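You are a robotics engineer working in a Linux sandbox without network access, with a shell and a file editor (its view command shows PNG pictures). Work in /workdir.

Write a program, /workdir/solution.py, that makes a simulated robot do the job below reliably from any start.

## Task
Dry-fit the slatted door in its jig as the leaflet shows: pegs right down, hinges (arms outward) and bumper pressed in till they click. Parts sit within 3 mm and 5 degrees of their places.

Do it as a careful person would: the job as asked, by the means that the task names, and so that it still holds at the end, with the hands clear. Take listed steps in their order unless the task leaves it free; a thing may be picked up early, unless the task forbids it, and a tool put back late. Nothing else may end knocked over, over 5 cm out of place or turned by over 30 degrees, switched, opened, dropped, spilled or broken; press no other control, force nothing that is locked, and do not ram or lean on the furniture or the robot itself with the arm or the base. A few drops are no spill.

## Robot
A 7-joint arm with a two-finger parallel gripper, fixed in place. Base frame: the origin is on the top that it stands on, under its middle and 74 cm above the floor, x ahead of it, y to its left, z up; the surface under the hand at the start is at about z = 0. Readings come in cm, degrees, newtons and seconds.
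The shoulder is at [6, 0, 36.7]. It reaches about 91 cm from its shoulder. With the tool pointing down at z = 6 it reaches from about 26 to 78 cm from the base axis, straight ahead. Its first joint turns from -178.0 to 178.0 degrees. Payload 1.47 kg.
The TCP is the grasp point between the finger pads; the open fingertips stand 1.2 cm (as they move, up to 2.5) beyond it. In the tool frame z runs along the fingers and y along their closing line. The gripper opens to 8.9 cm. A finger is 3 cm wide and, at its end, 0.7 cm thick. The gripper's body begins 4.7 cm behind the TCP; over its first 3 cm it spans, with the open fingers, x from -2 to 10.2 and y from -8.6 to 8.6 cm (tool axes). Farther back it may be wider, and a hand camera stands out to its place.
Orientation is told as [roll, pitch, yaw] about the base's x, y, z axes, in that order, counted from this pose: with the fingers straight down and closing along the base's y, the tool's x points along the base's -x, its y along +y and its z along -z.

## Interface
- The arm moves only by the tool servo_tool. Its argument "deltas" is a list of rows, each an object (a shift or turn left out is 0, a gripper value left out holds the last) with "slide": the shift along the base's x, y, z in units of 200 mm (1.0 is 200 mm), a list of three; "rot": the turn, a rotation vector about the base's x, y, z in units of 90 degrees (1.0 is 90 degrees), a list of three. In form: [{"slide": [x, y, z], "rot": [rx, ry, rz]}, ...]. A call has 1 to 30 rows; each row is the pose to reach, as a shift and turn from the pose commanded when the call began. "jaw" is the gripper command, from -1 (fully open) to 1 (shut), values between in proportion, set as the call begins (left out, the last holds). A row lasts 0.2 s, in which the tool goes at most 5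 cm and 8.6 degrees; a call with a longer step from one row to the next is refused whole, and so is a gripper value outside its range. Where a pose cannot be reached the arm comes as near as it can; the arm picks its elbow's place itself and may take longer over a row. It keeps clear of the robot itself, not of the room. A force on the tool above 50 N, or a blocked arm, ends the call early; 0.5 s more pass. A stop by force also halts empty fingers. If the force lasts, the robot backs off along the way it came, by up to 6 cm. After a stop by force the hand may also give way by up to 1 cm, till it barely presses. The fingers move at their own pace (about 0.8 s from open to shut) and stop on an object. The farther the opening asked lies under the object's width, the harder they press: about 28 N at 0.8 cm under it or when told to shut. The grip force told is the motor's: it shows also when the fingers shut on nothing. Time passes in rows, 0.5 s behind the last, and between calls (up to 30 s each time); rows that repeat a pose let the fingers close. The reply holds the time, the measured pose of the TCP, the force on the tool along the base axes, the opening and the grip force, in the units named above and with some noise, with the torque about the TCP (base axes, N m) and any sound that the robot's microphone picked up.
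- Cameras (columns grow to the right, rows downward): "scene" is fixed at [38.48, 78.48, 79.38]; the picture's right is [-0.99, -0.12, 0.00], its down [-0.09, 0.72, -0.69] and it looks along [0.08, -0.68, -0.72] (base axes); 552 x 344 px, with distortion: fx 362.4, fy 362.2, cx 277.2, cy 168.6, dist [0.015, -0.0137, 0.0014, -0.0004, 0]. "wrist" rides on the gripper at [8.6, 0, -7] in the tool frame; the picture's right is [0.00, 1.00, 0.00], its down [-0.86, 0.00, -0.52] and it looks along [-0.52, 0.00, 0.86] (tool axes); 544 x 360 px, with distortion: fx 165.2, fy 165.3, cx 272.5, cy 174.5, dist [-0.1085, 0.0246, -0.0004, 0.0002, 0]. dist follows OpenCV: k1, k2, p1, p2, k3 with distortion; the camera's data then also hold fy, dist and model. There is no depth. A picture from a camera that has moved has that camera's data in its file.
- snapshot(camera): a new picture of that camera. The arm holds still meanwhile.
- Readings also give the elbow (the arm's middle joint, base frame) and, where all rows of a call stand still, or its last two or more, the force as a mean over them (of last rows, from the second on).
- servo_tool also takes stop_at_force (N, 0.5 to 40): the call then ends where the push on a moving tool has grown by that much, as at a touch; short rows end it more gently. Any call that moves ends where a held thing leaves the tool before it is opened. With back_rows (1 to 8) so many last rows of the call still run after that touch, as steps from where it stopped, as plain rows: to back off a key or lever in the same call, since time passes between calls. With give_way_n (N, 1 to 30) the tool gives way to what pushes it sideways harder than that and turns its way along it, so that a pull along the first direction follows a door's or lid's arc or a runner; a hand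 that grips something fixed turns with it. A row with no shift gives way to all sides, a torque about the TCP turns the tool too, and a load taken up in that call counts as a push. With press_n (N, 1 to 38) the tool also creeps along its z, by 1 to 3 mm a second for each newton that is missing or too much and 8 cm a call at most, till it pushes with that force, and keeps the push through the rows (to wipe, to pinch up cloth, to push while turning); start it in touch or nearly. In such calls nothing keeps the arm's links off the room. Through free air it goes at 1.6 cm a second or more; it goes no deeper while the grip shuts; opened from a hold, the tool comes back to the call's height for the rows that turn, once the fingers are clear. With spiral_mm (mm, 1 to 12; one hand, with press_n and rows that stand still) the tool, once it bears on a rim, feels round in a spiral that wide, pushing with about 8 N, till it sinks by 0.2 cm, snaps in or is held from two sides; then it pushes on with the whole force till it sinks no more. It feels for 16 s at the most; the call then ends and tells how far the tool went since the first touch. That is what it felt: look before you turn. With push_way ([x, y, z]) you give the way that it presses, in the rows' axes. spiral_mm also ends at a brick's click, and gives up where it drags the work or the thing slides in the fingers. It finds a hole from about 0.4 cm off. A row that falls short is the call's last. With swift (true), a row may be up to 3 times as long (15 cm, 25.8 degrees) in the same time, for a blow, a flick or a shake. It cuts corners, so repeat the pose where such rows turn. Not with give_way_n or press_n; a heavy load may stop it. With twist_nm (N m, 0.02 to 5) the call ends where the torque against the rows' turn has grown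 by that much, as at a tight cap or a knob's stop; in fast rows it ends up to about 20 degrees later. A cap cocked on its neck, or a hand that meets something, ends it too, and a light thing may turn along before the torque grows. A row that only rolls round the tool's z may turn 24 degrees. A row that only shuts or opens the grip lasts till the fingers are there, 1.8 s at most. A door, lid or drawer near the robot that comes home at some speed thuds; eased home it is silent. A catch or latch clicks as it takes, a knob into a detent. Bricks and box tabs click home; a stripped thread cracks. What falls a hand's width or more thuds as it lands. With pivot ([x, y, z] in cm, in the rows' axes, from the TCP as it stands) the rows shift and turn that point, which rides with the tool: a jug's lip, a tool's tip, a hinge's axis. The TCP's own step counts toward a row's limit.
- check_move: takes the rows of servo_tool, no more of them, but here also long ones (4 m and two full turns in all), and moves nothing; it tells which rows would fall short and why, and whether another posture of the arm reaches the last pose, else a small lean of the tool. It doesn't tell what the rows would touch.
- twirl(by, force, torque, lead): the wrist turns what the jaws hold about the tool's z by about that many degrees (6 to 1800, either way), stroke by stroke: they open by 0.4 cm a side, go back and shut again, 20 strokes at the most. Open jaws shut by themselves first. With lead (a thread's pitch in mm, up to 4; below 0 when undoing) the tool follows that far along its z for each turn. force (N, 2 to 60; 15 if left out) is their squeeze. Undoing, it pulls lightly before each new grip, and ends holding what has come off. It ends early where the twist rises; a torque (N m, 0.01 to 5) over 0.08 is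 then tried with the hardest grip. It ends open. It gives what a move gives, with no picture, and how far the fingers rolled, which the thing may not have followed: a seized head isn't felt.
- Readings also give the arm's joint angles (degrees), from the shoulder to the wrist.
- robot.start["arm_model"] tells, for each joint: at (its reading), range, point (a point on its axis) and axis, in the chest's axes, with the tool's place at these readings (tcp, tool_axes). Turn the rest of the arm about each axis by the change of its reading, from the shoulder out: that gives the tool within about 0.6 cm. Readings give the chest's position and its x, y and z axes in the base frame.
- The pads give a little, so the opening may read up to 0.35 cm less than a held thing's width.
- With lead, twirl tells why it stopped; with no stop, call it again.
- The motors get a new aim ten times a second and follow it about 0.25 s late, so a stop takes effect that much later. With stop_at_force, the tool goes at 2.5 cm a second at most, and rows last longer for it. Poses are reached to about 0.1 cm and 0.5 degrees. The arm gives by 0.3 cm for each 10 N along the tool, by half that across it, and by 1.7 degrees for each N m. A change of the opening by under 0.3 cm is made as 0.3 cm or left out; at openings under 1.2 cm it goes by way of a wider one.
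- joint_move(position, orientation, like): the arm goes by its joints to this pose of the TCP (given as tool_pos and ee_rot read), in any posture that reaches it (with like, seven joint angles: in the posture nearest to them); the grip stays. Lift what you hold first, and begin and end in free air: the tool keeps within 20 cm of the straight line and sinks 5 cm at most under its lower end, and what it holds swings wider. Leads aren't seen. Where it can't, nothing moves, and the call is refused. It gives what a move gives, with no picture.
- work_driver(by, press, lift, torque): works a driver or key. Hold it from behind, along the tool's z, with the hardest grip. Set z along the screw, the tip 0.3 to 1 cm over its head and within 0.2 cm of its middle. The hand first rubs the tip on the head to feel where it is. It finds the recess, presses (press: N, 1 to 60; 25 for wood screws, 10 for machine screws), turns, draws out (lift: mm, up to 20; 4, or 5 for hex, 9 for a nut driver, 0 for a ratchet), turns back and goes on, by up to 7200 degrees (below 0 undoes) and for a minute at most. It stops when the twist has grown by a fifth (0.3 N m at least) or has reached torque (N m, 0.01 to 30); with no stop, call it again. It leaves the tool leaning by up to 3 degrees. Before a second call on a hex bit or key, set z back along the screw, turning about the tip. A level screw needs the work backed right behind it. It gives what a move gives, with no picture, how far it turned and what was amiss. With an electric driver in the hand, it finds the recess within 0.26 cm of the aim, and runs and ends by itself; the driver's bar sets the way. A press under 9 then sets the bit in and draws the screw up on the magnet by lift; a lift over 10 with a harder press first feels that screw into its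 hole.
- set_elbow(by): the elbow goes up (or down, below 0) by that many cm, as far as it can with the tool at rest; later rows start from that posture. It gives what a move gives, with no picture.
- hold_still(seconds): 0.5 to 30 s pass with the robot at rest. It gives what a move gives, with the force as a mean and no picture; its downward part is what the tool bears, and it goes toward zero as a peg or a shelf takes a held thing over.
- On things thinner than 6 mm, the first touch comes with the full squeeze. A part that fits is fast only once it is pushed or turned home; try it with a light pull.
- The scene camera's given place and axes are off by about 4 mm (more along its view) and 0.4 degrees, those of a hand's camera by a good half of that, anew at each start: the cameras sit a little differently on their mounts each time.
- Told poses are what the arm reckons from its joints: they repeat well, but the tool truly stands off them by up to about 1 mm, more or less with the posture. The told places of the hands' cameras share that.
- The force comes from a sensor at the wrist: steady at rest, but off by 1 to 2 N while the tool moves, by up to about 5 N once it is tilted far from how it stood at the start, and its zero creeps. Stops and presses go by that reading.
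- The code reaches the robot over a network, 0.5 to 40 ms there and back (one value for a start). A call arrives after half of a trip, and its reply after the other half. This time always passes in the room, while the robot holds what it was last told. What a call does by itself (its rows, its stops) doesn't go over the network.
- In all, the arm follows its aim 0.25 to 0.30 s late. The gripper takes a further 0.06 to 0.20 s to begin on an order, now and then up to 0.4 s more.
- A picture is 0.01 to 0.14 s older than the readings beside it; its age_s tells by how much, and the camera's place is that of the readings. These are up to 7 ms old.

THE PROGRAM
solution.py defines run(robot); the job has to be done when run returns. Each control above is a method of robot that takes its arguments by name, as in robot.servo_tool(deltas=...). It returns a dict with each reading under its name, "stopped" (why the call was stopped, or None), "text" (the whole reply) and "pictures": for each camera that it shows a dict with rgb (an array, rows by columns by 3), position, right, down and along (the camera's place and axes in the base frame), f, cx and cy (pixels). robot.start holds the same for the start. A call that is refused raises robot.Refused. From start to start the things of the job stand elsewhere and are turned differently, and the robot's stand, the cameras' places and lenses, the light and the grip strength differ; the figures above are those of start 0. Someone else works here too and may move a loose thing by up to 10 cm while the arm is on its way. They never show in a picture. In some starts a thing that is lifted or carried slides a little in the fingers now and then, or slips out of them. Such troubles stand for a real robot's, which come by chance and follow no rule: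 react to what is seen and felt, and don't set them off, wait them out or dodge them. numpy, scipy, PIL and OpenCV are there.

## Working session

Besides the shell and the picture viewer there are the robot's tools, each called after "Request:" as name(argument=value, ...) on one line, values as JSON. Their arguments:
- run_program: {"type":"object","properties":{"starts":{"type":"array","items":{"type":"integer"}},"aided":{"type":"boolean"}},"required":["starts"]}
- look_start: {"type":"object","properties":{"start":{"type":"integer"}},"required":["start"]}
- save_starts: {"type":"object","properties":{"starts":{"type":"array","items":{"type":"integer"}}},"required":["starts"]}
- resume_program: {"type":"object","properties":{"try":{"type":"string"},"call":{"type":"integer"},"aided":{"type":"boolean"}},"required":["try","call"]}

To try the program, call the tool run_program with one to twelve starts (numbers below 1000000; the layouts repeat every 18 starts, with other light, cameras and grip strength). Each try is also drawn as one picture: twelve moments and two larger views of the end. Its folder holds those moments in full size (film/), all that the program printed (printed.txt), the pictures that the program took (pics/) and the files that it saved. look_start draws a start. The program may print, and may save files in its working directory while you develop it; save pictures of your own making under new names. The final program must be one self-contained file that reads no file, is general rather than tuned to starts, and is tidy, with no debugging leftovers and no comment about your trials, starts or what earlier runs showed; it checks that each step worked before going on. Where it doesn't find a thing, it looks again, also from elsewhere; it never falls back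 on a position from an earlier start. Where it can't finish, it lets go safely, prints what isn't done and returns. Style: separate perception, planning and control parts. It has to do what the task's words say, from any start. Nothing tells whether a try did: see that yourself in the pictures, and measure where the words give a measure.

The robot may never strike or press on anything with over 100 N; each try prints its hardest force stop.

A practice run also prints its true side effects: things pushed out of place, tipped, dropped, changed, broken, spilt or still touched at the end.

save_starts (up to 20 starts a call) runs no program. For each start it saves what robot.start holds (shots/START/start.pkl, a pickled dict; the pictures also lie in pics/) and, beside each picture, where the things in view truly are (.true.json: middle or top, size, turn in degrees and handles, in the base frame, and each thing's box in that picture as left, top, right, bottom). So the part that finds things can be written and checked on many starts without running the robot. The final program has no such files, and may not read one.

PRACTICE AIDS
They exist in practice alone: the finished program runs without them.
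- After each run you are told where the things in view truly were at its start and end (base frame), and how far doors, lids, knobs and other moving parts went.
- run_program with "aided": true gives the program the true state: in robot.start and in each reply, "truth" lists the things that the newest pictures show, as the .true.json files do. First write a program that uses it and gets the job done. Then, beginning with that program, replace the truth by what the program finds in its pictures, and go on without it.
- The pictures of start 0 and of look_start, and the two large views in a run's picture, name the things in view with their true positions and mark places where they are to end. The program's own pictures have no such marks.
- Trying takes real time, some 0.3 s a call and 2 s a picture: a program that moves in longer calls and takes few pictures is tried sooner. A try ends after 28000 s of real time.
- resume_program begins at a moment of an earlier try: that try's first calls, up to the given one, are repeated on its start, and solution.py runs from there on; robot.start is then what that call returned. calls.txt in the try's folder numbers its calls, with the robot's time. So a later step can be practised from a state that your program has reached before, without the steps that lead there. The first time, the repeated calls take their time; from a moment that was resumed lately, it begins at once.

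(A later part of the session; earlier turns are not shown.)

```bash
cd /workdir && wc -l src/*.py && cat src/00_base.py src/10_shape.py src/12_parts.py
```

```text
  101 src/00_base.py
  156 src/10_shape.py
   86 src/12_parts.py
  249 src/20_view.py
  157 src/25_search.py
  246 src/30_bench.py
  106 src/40_kin.py
   22 src/45_room.py
   71 src/48_grasps.py
  195 src/50_plan.py
  132 src/60_arm.py
  158 src/65_scout.py
  271 src/70_job.py
 1950 total
"""Dry-fits the slatted door in its jig: stiles, rails, pegs, slats, hinges, bumper.

Lengths are in cm, angles in degrees, poses are 4 x 4 matrices in the robot's base frame.
The jig's frame has x from the hinge side to the bumper side and y along the stiles.
"""
import functools
import itertools
import re

import cv2
import numpy as np
from scipy.linalg import block_diag
from scipy.spatial import cKDTree
from scipy.spatial.transform import Rotation

# ======================================================================================
# Geometry
# ======================================================================================

X, Y, Z = np.eye(3)


def unit(v):
    v = np.asarray(v, float)
    return v / np.maximum(np.linalg.norm(v, axis=-1, keepdims=True), 1e-12)


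def shift(x=0.0, y=0.0, z=0.0):
    pose = np.eye(4)
    pose[:3, 3] = x, y, z
    return pose


def turn(axis, degrees):
    return twist(np.r_[0, 0, 0, unit(axis) * np.radians(degrees)])


def twist(step):
    """The pose of a shift (first three values) and a rotation vector in radians."""
    pose = shift(*step[:3])
    pose[:3, :3] = cv2.Rodrigues(np.array(step[3:], float))[0]
    return pose


def frame(x_axis, z_axis, origin=(0, 0, 0)):
    """The pose with this z axis whose x axis lies nearest to the given one."""
    z_axis = unit(z_axis)
    y_axis = unit(np.cross(z_axis, x_axis))
    pose = shift(*origin)
    pose[:3, :3] = np.c_[np.cross(y_axis, z_axis), y_axis, z_axis]
    return pose


def inverse(pose):
    result = np.eye(4)
    result[:3, :3] = pose[:3, :3].T
    result[:3, 3] = -pose[:3, :3].T @ pose[:3, 3]
    return result


def apply(pose, points):
    return np.asarray(points, float) @ pose[:3, :3].T + pose[:3, 3]


def moved(pose, step):
    """The pose shifted and turned about its own origin, along and about the base axes."""
    result = pose.copy()
    result[:3, :3] = twist(step)[:3, :3] @ pose[:3, :3]
    result[:3, 3] += step[:3]
    return result


def difference(pose, start):
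    """The step for which moved(start, step) is pose."""
    rotation = Rotation.from_matrix(pose[:3, :3] @ start[:3, :3].T).as_rotvec()
    return np.r_[pose[:3, 3] - start[:3, 3], rotation]


def gap(pose, other):
    """The distance and the angle between two poses."""
    step = difference(pose, other)
    return np.linalg.norm(step[:3]), np.degrees(np.linalg.norm(step[3:]))


def raised(pose, height):
    return shift(z=height) @ pose


def heading(vector):
    return np.degrees(np.arctan2(vector[1], vector[0]))


def lean(vector):
    """The angle between a direction and straight up."""
    return np.degrees(np.arccos(np.clip(unit(vector)[2], -1, 1)))


def wrap(degrees):
    return (degrees + 180) % 360 - 180


# ======================================================================================
# Perception: the shapes of the things
# ======================================================================================

def patch(x0, x1, y0, y1, z, step=1.0):
    """Points spread over a level rectangle."""
    xs, ys = (np.linspace(a, b, int(abs(b - a) / step) + 1) for a, b in ((x0, x1), (y0, y1)))
    return np.array([(x, y, z) for x in xs for y in ys])


def box_points(box, step):
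    """Points spread over a box's faces."""
    axes = [np.linspace(a, b, int(np.ceil(abs(b - a) / step)) + 1) for a, b in np.reshape(box, (3, 2))]
    grid = np.stack(np.meshgrid(*axes), -1).reshape(-1, 3)
    return grid[((grid == grid.min(0)) | (grid == grid.max(0))).any(1)]


class Solid:
    """A union of boxes (x0, x1, y0, y1, z0, z1) and upright cylinders (x, y, radius, z0, z1),
    less the bores, which are given like the cylinders."""

    def __init__(self, boxes=(), rounds=(), bores=()):
        self.boxes = np.sort(np.array(boxes, float).reshape(-1, 3, 2), axis=2)
        self.rounds, self.bores = (np.array(each, float).reshape(-1, 5) for each in (rounds, bores))
        bounds = [*self.boxes, *([(x - r, x + r), (y - r, y + r), (a, b)] for x, y, r, a, b in self.rounds)]
        self.low, self.high = np.min(bounds, axis=(0, 2)), np.max(bounds, axis=(0, 2))
        self.corners = np.array(list(itertools.product(*zip(self.low, self.high))))
        self.middle, self.radius = (self.low + self.high) / 2, np.linalg.norm(self.high - self.low) / 2

    def distance(self, points):
        """Each point's distance from the solid; below zero inside."""
        def nearest(over):
            each = np.linalg.norm(np.maximum(over, 0), axis=-1) + np.minimum(over.max(-1), 0)
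            return each.min(1, initial=np.inf)

        def over_rounds(x, y, radius, low, high):
            radial = np.hypot(points[:, :1] - x, points[:, 1:2] - y) - radius
            return np.stack([radial, np.maximum(low - points[:, 2:], points[:, 2:] - high)], -1)

        over_boxes = np.maximum(self.boxes[:, :, 0] - points[:, None], points[:, None] - self.boxes[:, :, 1])
        whole = np.minimum(nearest(over_boxes), nearest(over_rounds(*self.rounds.T)))
        return np.maximum(whole, -nearest(over_rounds(*self.bores.T[:4], np.inf)))

    def skin(self, step):
        """Points spread over the solid's faces."""
        pieces = [box_points(box, step) for box in self.boxes]
        for x, y, radius, low, high in self.rounds:
            angles = np.radians(np.arange(0, 360, 15))
            ring = np.c_[x + radius * np.cos(angles), y + radius * np.sin(angles), 0 * angles]
            pieces += [ring + z * Z for z in np.linspace(low, high, int((high - low) / step) + 2)]
        return np.concatenate(pieces)

    def hides(self, points, eye):
        """Whether the solid lies between each point and the eye."""
        ray = eye - points
        ray = np.where(np.abs(ray) < 1e-9, 1e-9, ray)
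        hidden = np.zeros(len(points), bool)
        a, b = (self.low - points) / ray, (self.high - points) / ray
        near = np.maximum(np.minimum(a, b).max(1), 0) < np.minimum(np.maximum(a, b).min(1), 1)
        if not near.any():
            return hidden
        points, ray = points[near, None], ray[near, None]
        if len(self.boxes):
            a, b = (self.boxes[:, :, 0] - points) / ray, (self.boxes[:, :, 1] - points) / ray
            hit = np.maximum(np.minimum(a, b).max(2), 0) < np.minimum(np.maximum(a, b).min(2), 1)
            hidden[near] = hit.any(1)
        if len(self.rounds):
            offset = points[..., :2] - self.rounds[:, :2]
            square = (ray[..., :2] ** 2).sum(-1)
            middle = -(offset * ray[..., :2]).sum(-1) / square
            half = np.sqrt(np.maximum(middle ** 2 - ((offset ** 2).sum(-1) - self.rounds[:, 2] ** 2) / square, 0))
            a, b = ((self.rounds[:, k] - points[..., 2]) / ray[..., 2] for k in (3, 4))
            enter = np.maximum(np.maximum(np.minimum(a, b), middle - half), 0)
            hidden[near] |= (enter < np.minimum(np.minimum(np.maximum(a, b), middle + half), 1)).any(1)
        return hidden


class Shape(Solid):
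    """A solid with its edges, and with circles (middle, normal, radius) drawn on it for screw heads.
    paint lists (colour, points that show it); twins are the turns that leave the shape as it is.
    Edges under floor lie in shadow and tell nothing."""

    def __init__(self, boxes=(), rounds=(), bores=(), circles=(), paint=(), twins=(), step=0.3, floor=-np.inf):
        super().__init__(boxes, rounds, bores)
        self.step, self.paint, self.twins = step, paint, [np.eye(4), *twins]
        self.is_round = not len(self.boxes)
        pieces = [self._box_edges(box) for box in self.boxes]
        for x, y, radius, low, high in self.rounds:
            for z, side in ((low, -1), (high, 1)):
                points, along, out = self._ring((x, y, z), Z, radius)
                pieces.append(self._creases(points, along, out, np.tile(side * Z, (len(out), 1))))
        plain = sum(len(piece[0]) for piece in pieces)
        mouths = [((x, y, high), Z, radius) for x, y, radius, _, high in self.bores]
        for middle, normal, radius in [*mouths, *circles]:
            points, along, out = self._ring(middle, normal, radius)
            pieces.append((points, along, np.tile(normal, (len(out), 1))))
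        points, along, out = (np.concatenate(column) for column in zip(*pieces))
        keep = np.unique(np.round(np.c_[points / step * 1.5, np.abs(along)]), axis=0, return_index=True)[1]
        keep = np.sort(keep)
        self.points, self.along, self.out = points[keep], along[keep], out[keep]
        self.telling = np.where(keep < plain, 1.0, 12 * step) * (self.points[:, 2] > floor)
        self.cloud = self.skin(3 * step)

    def _ring(self, middle, normal, radius):
        count = max(16, int(2 * np.pi * radius / self.step))
        angle = np.arange(count) * 2 * np.pi / count
        axes = frame(np.roll(normal, 1), normal)[:3, :3]
        out = np.c_[np.cos(angle), np.sin(angle)] @ axes[:, :2].T
        return middle + radius * out, np.cross(normal, out), out

    def _box_edges(self, box):
        edges = []
        for axis in range(3):
            first, second = (axis + 1) % 3, (axis + 2) % 3
            count = int((box[axis, 1] - box[axis, 0]) / self.step)
            for i, j in itertools.product((0, 1), repeat=2):
                points = np.zeros((count, 3))
                points[:, axis] = np.interp(np.arange(count) + 0.5, (0, count), box[axis])
                points[:, first], points[:, second] = box[first, i], box[second, j]
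                ones = np.ones((count, 1))
                axes = np.eye(3)
                edges.append(self._creases(points, ones * axes[axis], ones * axes[first] * (2 * i - 1),
                                           ones * axes[second] * (2 * j - 1)))
        return [np.concatenate(column) for column in zip(*edges)]

    def _creases(self, points, along, first, second):
        """Keeps the points at which the whole solid has an edge, with the way out of it."""
        ways = np.stack([first + second, first - second, second - first, -first - second], 1)
        free = self.distance((points[:, None] + 0.01 * ways).reshape(-1, 3)).reshape(-1, 4) > 0
        keep = free.sum(1) % 2 == 1
        return points[keep], along[keep], unit((ways * free[..., None]).sum(1)[keep])

    def apart(self, pose, other):
        """How far the shape's corners lie apart at two poses, whichever way round it is taken."""
        corners = self.corners * (Z if self.is_round else 1)
        return min(np.linalg.norm(apply(pose @ twin, corners) - apply(other, corners), axis=1).max()
                   for twin in self.twins)

    def edges(self, eye):
        """The edge points that show from the eye, their directions, their ways out and how telling they are."""
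        pieces = [(self.points, self.along, self.out, self.telling)]
        for x, y, radius, low, high in self.rounds:
            away = np.hypot(eye[0] - x, eye[1] - y)
            if away > 1.5 * radius:
                count = max(3, int((high - low) / self.step))
                heights = np.interp(np.arange(count) + 0.5, (0, count), (low, high))
                for side in (-1, 1):
                    angle = np.arctan2(eye[1] - y, eye[0] - x) + side * np.arccos(radius / away)
                    out = np.tile((np.cos(angle), np.sin(angle), 0), (count, 1))
                    points = radius * out + (x, y, 0) + heights[:, None] * Z
                    pieces.append((points, np.tile(Z, (count, 1)), out, np.ones(count)))
        points, along, out, telling = (np.concatenate(column) for column in zip(*pieces))
        shown = ~self.hides(points + 0.012 * out, eye)
        return points[shown], along[shown], out[shown], telling[shown]


SLAT_ROWS = (-8.35, -4.175, 0.0, 4.175, 8.35)
HALF_TURN = turn(Z, 180)


def stile_shape(holes):
    """A stile with its notches toward +x and its laps open upward."""
    boxes = [(-2.5, 2.5, -16, 16, -0.9, -0.3), (-2.5, 1.5, -11.45, 11.45, -0.3, 0.9),
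             (-2.5, 2.5, -16, -11.45, -0.3, 0), (-2.5, 2.5, 11.45, 16, -0.3, 0)]
    ends = np.r_[-11.45, np.add.outer(SLAT_ROWS, (-1.05, 1.05)).ravel(), 11.45]
    boxes += [(1.5, 2.5, a, b, -0.3, 0.9) for a, b in ends.reshape(-1, 2)]
    bores = [(0, y, 0.51, -2, 0) for y in (-13.75, 13.75)] + [(*hole, -0.3, 0.9) for hole in holes]
    return Shape(boxes, bores=bores,
                 paint=[("oak", np.r_[patch(-2, 1, -5, 5, 0.9, 1.5), patch(-1.5, 1.5, -15, 15, 0.3, 3)])])


def jig_shape():
    boxes = [(-14, 14, -18, 18, 0, 2), (-6.92, 6.92, -11.42, 11.42, 2, 2.58)]
    for x, y in itertools.product((-1, 1), repeat=2):
        boxes += [(12.08 * x, 13.62 * x, 8.45 * y, 15 * y, 2, 2.62), (4.45 * x, 11.5 * x, 16.08 * y, 17.58 * y, 2, 2.62)]
    fences = np.r_[patch(-12.85, -12.85, 9.5, 14, 2.6), patch(-10.5, -5.5, 16.8, 16.8, 2.6)]
    paint = [("red", fences), ("red", fences * (1, -1, 1)), ("grey", patch(-5, 5, -10, 10, 2.6, 4)),
             ("fibre", np.r_[patch(-9.5, -9.5, -14, 14, 2, 3), patch(9.5, 9.5, -14, 14, 2, 3)])]
    return Shape(boxes, paint=paint, step=0.4, floor=0.1)


JIG = jig_shape()
HINGE_STILE = stile_shape([(-0.7, y, 1.32) for y in (-7.8, 7.8)])
BUMPER_STILE = stile_shape([(-0.6, 0, 0.52)])
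RAIL = Shape([(-12, 12, -2.25, 2.25, 0, 0.9), (-6.95, 6.95, -2.25, 2.25, -0.9, 0)],
             bores=[(x, 0, 0.51, -2, 0.9) for x in (-9.5, 9.5)],
             paint=[("oak", patch(-11, 11, -1.4, 1.4, 0.9, 2))], twins=[HALF_TURN])
SLAT = Shape([(-7.95, 7.95, -1, 1, -0.58, 0.58)], paint=[("walnut", patch(-7.4, 7.4, -0.5, 0.5, 0.6))],
             twins=[HALF_TURN, turn(X, 180), turn(Y, 180)])
PEG = Shape(rounds=[(0, 0, 0.47, -1.8, 1.8)], paint=[("beech", np.outer(np.linspace(-0.3, 1.6, 6), Z))],
            twins=[turn(X, 180)], step=0.15)
HINGE = Shape([(0.48, 1.83, -2.28, 2.28, 0.02, 0.2), (-1.05, 0.18, -0.62, 0.62, 0.1, 5.03),
               (-1.42, -1.2, -1.54, 1.54, 2.78, 4.42)], [(0, 0, 1.2, -0.95, 0.12)],
              circles=[((1.13, y, 0.24), Z, 0.31) for y in (-1.73, 1.73)]
              + [((0.28, 0, z), X, 0.33) for z in (2.48, 4.26)],
              paint=[("steel", np.r_[patch(1.2, 1.2, -1.2, 1.2, 0.2, 0.6), [(-0.4, 0, z) for z in (1.5, 3, 4.5, 5)]])],
              step=0.15)
BUMPER = Shape(rounds=[(0, 0, 0.78, 0.02, 0.98), (0, 0, 0.47, -0.9, 0.02)],
               paint=[("black", np.concatenate([patch(-0.3, 0.3, -0.3, 0.3, z, 0.3) for z in (0.35, 0.7)]
                                               + [patch(-0.1, 0.1, -0.1, 0.1, z, 0.2) for z in (-0.65, -0.5, -0.35)]))],
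               step=0.12)
SLAT_BOARD = Shape([(-13, 13, -16, 16, 0, 1.2), (-12, 4, -6, -3, 1.2, 2.5), (-11, 12, -14.5, -8.5, 1.2, 2.5)],
                   bores=[(x, -4.5, 0.53, 1.2, 2.5) for x in (-10, -6, -2, 2)]
                   + [(x, -11.5, radius, 1.2, 2.5) for x, radius in ((-7.5, 1.35), (1.5, 1.35), (9, 0.55))],
                   paint=[("green", np.r_[patch(-12, 12, -7.2, -7.2, 1.2, 2), patch(6, 12, -6, -2, 1.2, 2)]),
                          ("fibre", np.r_[patch(-10, 11, -14, -9, 2.5, 3), patch(-11, 3, -5.5, -3.5, 2.5, 2)])],
                   step=0.4, floor=0.1)
FRAME_BOARD = Shape([(-15, 15, -17, 17, 0, 1.2)], paint=[("green", patch(-14, 14, -16, 16, 1.2, 4))],
                    twins=[HALF_TURN], step=0.4, floor=0.1)
ROBOT_STAND = Solid([(-16, 14, -13, 21.5, 6.5, 10)], [(6, 0, 6.5, 10, 44), (0, 0, 10, 0, 7), (-12, 16, 4, 10, 100)])


class Body:
    """A shape at a pose."""

    def __init__(self, shape, pose):
        self.shape, self.pose = shape, pose

    @property
    def place(self):
        return self.pose[:3, 3]

    def distance(self, points, within=3.0):
        """Each point's distance from the body; told only roughly where it is over within."""
        local = apply(inverse(self.pose), points)
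        result = np.maximum(self.shape.low - local, local - self.shape.high).max(1)
        near = result < within
        if near.any():
            result[near] = self.shape.distance(local[near])
        return result

    def hides(self, points, eye):
        back = inverse(self.pose)
        return self.shape.hides(apply(back, points), apply(back, eye))


def finger_reach(opening):
    """How far the fingertips stand beyond the TCP at this opening."""
    return float(np.interp(opening, (0, 1, 2, 3.5, 5, 6, 7, 8, 8.9),
                           (2.43, 2.49, 2.51, 2.46, 2.3, 2.12, 1.88, 1.56, 1.22)))
```

```bash
cd /workdir && cat src/30_bench.py src/48_grasps.py src/45_room.py
```

```text
# ======================================================================================
# Perception: the kinds of parts, their seats in the jig, and what is on the bench
# ======================================================================================

# Stretches of the bench in the jig's frame: x0, x1, y0, y1.
FRAME_SIDE, SLAT_SIDE, JIG_TOP = (-60, -14, -20, 18), (14, 56, -24, 19), (-14, 14, -24, 20)


def resting(shape, attitude):
    """The shape in this attitude on the ground, with its middle over the origin."""
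    x, y, _ = apply(attitude, shape.middle)
    return shift(-x, -y, -apply(attitude, shape.cloud)[:, 2].min()) @ attitude


def lying(shape, roll, middle):
    """The shape on its side, rolled about its z axis, with its middle as low as it gets."""
    poses = (resting(shape, turn(Y, tilt) @ turn(Z, roll)) for tilt in range(72, 109, 3))
    return min(poses, key=lambda pose: apply(pose, middle)[2])


class Kind:
    """A kind of part. It is sought in its sockets on the slat board, then in its rests, spun in steps;
    a sighting counts from the score trust on. entry is how far above its seat it may first touch."""

    def __init__(self, name, shape, count, home, rests, spin, trust, entry, sockets=()):
        self.name, self.shape, self.count, self.home = name, shape, count, home
        self.rests = [resting(shape, rest) for rest in rests]
        self.beds = [rest for rest in self.rests[1:] if lean(rest[:3, 2]) < 92]
        self.spin, self.trust, self.entry, self.sockets = spin, trust, entry, sockets
        self.is_small = bool(sockets)


HINGE_STILES = Kind("hinge stile", HINGE_STILE, 1, FRAME_SIDE, [UPRIGHT], 2, 0.38, 0.62)
BUMPER_STILES = Kind("bumper stile", BUMPER_STILE, 1, FRAME_SIDE, [UPRIGHT], 2, 0.38, 0.62)
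RAILS = Kind("rail", RAIL, 2, FRAME_SIDE, [UPRIGHT], 2, 0.4, 0.9)
SLATS = Kind("slat", SLAT, 5, SLAT_SIDE, [UPRIGHT], 3, 0.42, 1.2)
PEGS = Kind("peg", PEG, 4, SLAT_SIDE, [UPRIGHT, turn(Y, 90)], 12, 0.28, 1.8,
            [shift(x, -4.5, 3.0) for x in (-10, -6, -2, 2)])
HINGES = Kind("hinge", HINGE, 2, SLAT_SIDE,
              [UPRIGHT] + [lying(HINGE, roll, (-0.2, 0, 1.8)) for roll in range(0, 360, 30)], 10, 0.36, 0.95,
              [shift(x, -11.5, 2.5) for x in (-7.5, 1.5)])
BUMPERS = Kind("bumper", BUMPER, 1, SLAT_SIDE, [UPRIGHT, turn(Y, 90)], 20, 0.33, 0.9, [shift(9, -11.5, 2.5)])
KINDS = (HINGE_STILES, BUMPER_STILES, RAILS, SLATS, PEGS, HINGES, BUMPERS)
LOOKALIKES = {HINGE_STILES: BUMPER_STILE, BUMPER_STILES: HINGE_STILE}


class Part(Body):
    def __init__(self, kind, pose):
        super().__init__(kind.shape, pose)
        self.kind, self.score, self.seat, self.is_level = kind, 0.0, None, False

    @property
    def middle(self):
        return apply(self.pose, self.shape.middle)


class Seat:
    """Where a part belongs in the jig. It follows its bearers: (seat, spot in the jig's frame)."""

    def __init__(self, kind, drawn, bearers=()):
        self.kind, self.drawn, self.bearers, self.part = kind, drawn, bearers, None

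    @property
    def is_open(self):
        return not self.part and all(seat.part for seat, _ in self.bearers)

    def pose(self, jig):
        step = np.zeros(6)
        if self.bearers:
            drawn = np.array([spot for _, spot in self.bearers], float)
            truly = np.array([apply(inverse(jig.pose) @ seat.part.pose @ inverse(seat.drawn), spot)
                              for seat, spot in self.bearers])
            step[:2] = (truly - drawn).mean(0)[:2]
            if not self.kind.shape.is_round:
                step[5] = np.radians(wrap(heading(truly[1] - truly[0]) - heading(drawn[1] - drawn[0])))
        return jig.pose @ moved(self.drawn, step)

    def holds(self, part, jig):
        """Whether the part, as last seen, sits here. A small one may still stand proud."""
        pose = self.pose(jig)
        if not self.kind.is_small:
            return part.shape.apart(part.pose, pose) < 0.4
        spun = abs(np.degrees(difference(part.pose, pose)[5]))
        return part.shape.apart(part.pose, pose) < 0.7 and (part.shape.is_round or spun < 3.5)

    def book(self, part, jig):
        pose = self.pose(jig)
        twin = min(part.shape.twins, key=lambda twin: gap(part.pose @ twin, pose)[1])
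        part.pose, part.seat, self.part = pose if self.kind.is_small else part.pose @ twin, self, part


def leaflet_steps():
    """The seats in the leaflet's order."""
    left = Seat(HINGE_STILES, shift(-9.5, 0, 2.9))
    right = Seat(BUMPER_STILES, shift(9.5, 0, 2.9) @ HALF_TURN)
    rails = {y: Seat(RAILS, shift(0, y, 2.9), [(left, (-9.5, y, 2.9)), (right, (9.5, y, 2.9))])
             for y in (13.75, -13.75)}
    pegs = [Seat(PEGS, shift(x, y, 3.8), [(stile, (x, y, 2.9)), (rails[y], (x, y, 3.8))])
            for y in rails for x, stile in ((-9.5, left), (9.5, right))]
    slats = [Seat(SLATS, shift(0, y, 3.18), [(left, (-7.5, y, 3.8)), (right, (7.5, y, 3.8))]) for y in SLAT_ROWS]
    hinges = [Seat(HINGES, shift(-10.2, y, 3.8), [(left, (-10.2, y + end, 3.8)) for end in (-1, 1)])
              for y in (7.8, -7.8)]
    bumper = Seat(BUMPERS, shift(10.1, 0, 3.8), [(right, (10.1, 0, 3.8))])
    return [left, right, *rails.values(), *pegs, *slats, *hinges, bumper]


class Bench:
    """The jig, the boards and the parts, as last seen."""

    def __init__(self):
        self.stand, self.jig, self.boards, self.parts = Body(ROBOT_STAND, np.eye(4)), None, [], []
        self.seats = leaflet_steps()

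    @property
    def fixtures(self):
        return [self.jig, *self.boards]

    @property
    def bodies(self):
        return [self.stand, *self.fixtures, *self.parts]

    @property
    def landmarks(self):
        """What stands still and shows sharp edges."""
        return ([body for body in self.fixtures if body.shape is not FRAME_BOARD]
                + [part for part in self.parts if part.seat and not part.kind.is_small])

    def sockets(self, kind):
        """The poses at which something holds a part of the kind: on the slat board, and in the jig."""
        return ([board.pose @ socket for board in self.boards if board.shape is SLAT_BOARD for socket in kind.sockets]
                + [seat.pose(self.jig) for seat in self.seats if seat.kind is kind and seat.is_open])

    def at(self, x, y, z=0.0):
        return apply(self.jig.pose, (x, y, z))

    def around(self, point, reach):
        """The stretch of the bench within reach of a point."""
        x, y, _ = apply(inverse(self.jig.pose), point)
        return x - reach, x + reach, y - reach, y + reach

    def loose(self, kind):
        return [part for part in self.parts if part.kind is kind and not part.seat]

    def missing(self, kind):
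        return kind.count - sum(part.kind is kind for part in self.parts)

    def room(self, points, but=()):
        """How far each point stays from the table, the leaflet (it leans back behind the jig) and all else."""
        _, y, z = apply(inverse(self.jig.pose), points).T
        result = np.minimum(z, np.maximum((21.8 - y) * 0.866 + z * 0.5, z - 27))
        middle = points.mean(0)
        reach = np.linalg.norm(points - middle, axis=1).max() + 3
        for body in self.bodies:
            if body not in but and body.distance(middle[None], 0)[0] < reach:
                result = np.minimum(result, body.distance(points))
        return result

    def ground(self, spots):
        """The height of what a part would lie on, at these spots in the jig's frame."""
        points = apply(self.jig.pose, np.c_[spots.reshape(-1, 2), np.zeros(spots.size // 2)])
        heights = np.zeros(len(points))
        for height in (1.2, 2.0, 2.55, 3.8):
            for body in self.fixtures + [part for part in self.parts if part.seat]:
                heights[body.distance(points + (height - 0.3) * Z, 0) < 0] = height
        return heights.reshape(spots.shape[:-1])

    def rate(self, part, views, masks=None):
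        """How well the views bear the part out at its pose, from 0 to 1."""
        others = [body for body in self.bodies if body is not part]
        borne = support(part, views, others, masks)
        if part.kind in LOOKALIKES and support(Body(LOOKALIKES[part.kind], part.pose), views, others, masks) > borne:
            return 0.0
        return borne * np.sqrt(colour_match(part, views, others))

    def rests_soundly(self, part):
        """Whether the part neither floats nor sticks in something."""
        room = self.room(apply(part.pose, part.shape.cloud), [part])
        return room.min() < 0.5 and np.mean(room < -0.3) < 0.1

    def level(self, part, views):
        """Sets the part upright on what is under it, if the views fit that as well."""
        local = inverse(self.jig.pose) @ part.pose
        part.is_level = False
        if lean(local[:3, 2]) < 15:
            holes = [inverse(self.jig.pose) @ pose for pose in self.sockets(part.kind)]
            heights = [hole[2, 3] for hole in holes if np.linalg.norm(hole[:3, 3] - local[:3, 3]) < 0.7]
            heights.append(self.ground(apply(local, part.shape.cloud)[:, :2]).max() + part.kind.rests[0][2, 3])
            trial = Part(part.kind, self.jig.pose @ frame(local[:3, 0], Z, (*local[:2, 3], heights[0])))
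            others = [body for body in self.bodies if body is not part]
            fit(trial, views, FLAT, (3, 2), others)
            if abs(heights[0] - local[2, 3]) < 0.6 and support(trial, views, others) > 0.92 * support(part, views, others):
                part.pose, part.is_level = trial.pose, True

    def refit(self, part, views, belief=spread(0.3, 0.3, 5, 5)):
        """Follows a known part into new views. Returns whether they show it."""
        before = part.pose
        fit(part, views, FLAT if part.is_level else belief, (4, 3, 2), self.bodies)
        part.score = self.rate(part, views)
        if part.score < 0.9 * part.kind.trust:
            part.pose = before
        return part.pose is not before

    def candidates(self, kind, views, limits, count, close=False):
        """The likeliest parts of a kind in a stretch, besides the known ones; best first.
        Close up they may be several poses of one thing."""
        def apart(pose, other):
            if close:
                return shape.apart(pose, other) > min(2.5, 0.5 * shape.radius)
            return np.linalg.norm(apply(pose, shape.middle) - apply(other, shape.middle)) > min(3, shape.radius)

        shape = kind.shape
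        chart = Chart(views, self.jig.pose, limits, 0.1 + 0.6 * shape.step, shape.radius, self.parts, self.fixtures)
        spins = np.arange(0, 180 if len(shape.twins) > 1 else 360, kind.spin)
        found = []
        for _, pose in chart.search(shape, kind.rests, spins, count, apart, self.ground):
            part = Part(kind, pose)
            fit(part, views, spread(1, 0.5, 10, 10), (4, 3, 2), self.bodies)
            if self.rests_soundly(part):
                part.score = self.rate(part, views, chart.masks)
                found.append(part)
        return sorted(found, key=lambda part: -part.score)

    def in_sockets(self, kind, views):
        """The parts of a kind that the views show standing in their sockets."""
        found = []
        for socket in self.sockets(kind):
            part = Part(kind, socket)
            if all(np.linalg.norm(other.middle - part.middle) > 1 for other in self.parts):
                fit(part, views, spread(0.08, 0.02, 0.03, 5), (3, 2), self.bodies)
                part.score = self.rate(part, views)
                found.append(part)
        return found

    def adopt(self, found, views, share=1.0):
        """Takes in, while any are missing, the found parts that score this share of their trust."""
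        new = []
        for part in found:
            alone = all(other.distance(apply(part.pose, part.shape.cloud)).min() > -0.25
                        and np.linalg.norm(other.middle - part.middle) > 0.8 for other in self.parts if not other.seat)
            if self.missing(part.kind) and part.score > share * part.kind.trust and alone:
                self.level(part, views)
                self.parts.append(part)
                new.append(part)
        return new


class Grasp:
    """A way to take a part: the tool comes to entry (in the part's frame) with that opening,
    and once it has shut to width the part stands at held (in the tool's frame)."""

    def __init__(self, entry, opening, held, width, cost):
        self.entry, self.opening, self.held, self.width, self.cost = entry, opening, held, width, cost


def grasps_of(shape, closings, spots, pitches, depths, asides=(0,), rolls=(0,), spare=0.65):
    """Grasps whose fingertips go a depth past a spot, pitched about the closing line from the part's top
    (from its -x side, if they close on its ends) and set aside along their width.
    With a roll the fingers come askew about the part's z axis and turn the part as they shut."""
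    skin, grasps = shape.skin(0.7 * shape.step), []

    def between(tips, margin):
        local = apply(inverse(tips), skin)
        return local[(np.abs(local[:, 0]) < 1.5 + margin) & (local[:, 2] < margin)]

    def tool_at(tips, points, width):
        return tips @ shift(0, (points[:, 1].min() + points[:, 1].max()) / 2, -finger_reach(width))

    for closing, spot, pitch, depth, aside in itertools.product(closings, spots, pitches, depths, asides):
        way = apply(turn(closing, pitch), X if closing[2] else -Z)
        tips = frame(np.cross(closing, way), way, spot) @ shift(aside, 0, depth)
        sure, maybe = between(tips, -0.1), between(tips, 0.15)
        if len(sure) < 4 or np.ptp(maybe[:, 1]) - np.ptp(sure[:, 1]) > 0.1 or sure[:, 2].min() < -5:
            continue
        width = np.ptp(sure[:, 1])
        faces = [sure[np.abs(sure[:, 1] - side) < 0.05] for side in (sure[:, 1].min(), sure[:, 1].max())]
        bearing = min(np.ptp(face[:, ::2], axis=0).sum() for face in faces)
        cost = (2 / (0.2 + bearing) + 0.1 * np.linalg.norm((spot - shape.middle)[:2]) + 0.2 * abs(aside)
                + 0.025 * min(abs(pitch), 30))
        for roll, flip in itertools.product(rolls, (np.eye(4), HALF_TURN)):
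            askew = shift(*spot) @ turn(Z, roll) @ inverse(shift(*spot)) @ tips
            swept = between(askew, 0.15)
            grasps.append(Grasp(tool_at(askew, swept, width) @ flip, np.ptp(swept[:, 1]) + 2 * spare,
                                inverse(tool_at(tips, sure, width) @ flip), width, cost + 0.025 * abs(roll)))
    return grasps


def either_way(*values):
    return sorted({sign * value for value in values for sign in (1, -1)})


def stile_grasps(shape):
    return grasps_of(shape, [X], [(0, y, 0.9) for y in either_way(0, 2.09, 4.18, 6.26)], either_way(0, 15), (0.95, 0.6))


FROM_ABOVE = {
    HINGE_STILES: stile_grasps(HINGE_STILE),
    BUMPER_STILES: stile_grasps(BUMPER_STILE),
    RAILS: grasps_of(RAIL, [Y], [(x, 0, 0.9) for x in either_way(0, 2, 4)], either_way(0, 15), (0.95, 0.6)),
    SLATS: grasps_of(SLAT, [Y], [(x, 0, 0.58) for x in either_way(0, 2.5, 4.8)], either_way(0, 15), (0.85, 0.5),
                     spare=0.55),
    PEGS: grasps_of(PEG, [Y], [(0, 0, 1.8)], either_way(0, 10, 20), (1.4, 1.0)),
    HINGES: grasps_of(HINGE, [X, Y], [(-0.5, 0, 5.03)], either_way(0, 15, 25), (2.1,)),
    BUMPERS: (grasps_of(BUMPER, [Y], [(0, 0, 0.98)], either_way(0, 10), (0.72, 0.5))
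              + grasps_of(BUMPER, [Y], [(0, 0, 0.98)], either_way(22), (0.6, 0.45), either_way(1))),
}
FROM_THE_SIDE = {
    PEGS: (grasps_of(PEG, [Y], [(0, 0, z) for z in (0, 0.8, 1.5)], either_way(30, 45, 60, 90), (-0.9, -0.6, -0.3, 0, 0.25))
           + grasps_of(PEG, [Z], [(0, 0, 0)], [0], (0.25, 0), either_way(0, 1.1))),
    HINGES: grasps_of(HINGE, [X, Y], [(-0.45, 0, 3.6)], either_way(35, 45, 55, 65, 75, 90, 105),
                      (-0.75, -0.5, -0.25, 0.1, 0.5, 0.9), rolls=either_way(0, 12, 24), spare=0.5),
    BUMPERS: (grasps_of(BUMPER, [Y], [(0, 0, 0.5)], either_way(26, 30), (0.18, 0.11, 0.04), either_way(0.8, 0.9))
              + grasps_of(BUMPER, [Y], [(0, 0, 0.5)], either_way(60, 75, 90, 105, 120), (0.55, 0.35, 0.2),
                          either_way(0, 0.9, 1.3), spare=0.45)
              + grasps_of(BUMPER, [Z], [(0, 0, 0)], [0], (0.55, 0.3), either_way(0, 0.6, 1.1))),
}


FULLY_OPEN = 8.9
WRIST_CAMERA = np.array([8.6, 0, -7])
HAND_BODY = np.concatenate([box_points((-2.2, 2.2, -6, 6, -8, -4.7), 1.5), box_points((-3.9, 3.9, -6.4, 6.4, -16, -7.7), 2),
                            box_points((6.8, 10.3, -1.8, 1.8, -10, -5), 1.2), box_points((-6.8, -4, -2, 2, -15, -9.5), 2),
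                            box_points((-4.6, 4.6, -4.6, 4.6, -30, -16), 3.1)])


@functools.lru_cache(maxsize=None)
def finger_points(opening):
    """Points on the fingers and their links, in the tool's frame."""
    tip, half = finger_reach(opening), opening / 2
    one = np.concatenate([box_points((-1.5, 1.5, half, half + 0.7, tip - 3.6, tip), 0.6),
                          box_points((-1.1, 1.1, half + 0.7, half + 1.2, tip - 3.6, tip - 1.2), 0.8),
                          box_points((-1.9, 1.9, half + 0.4, half + 2.0, tip - 5.8, tip - 3.9), 1.3),
                          box_points((-2, 2, half, 5.6 + 0.34 * opening, -7.7, min(-4.7, tip - 6)), 1.4)])
    return np.r_[one, one * (1, -1, 1)]


def hand_points(opening):
    return np.r_[HAND_BODY, finger_points(opening)]
```

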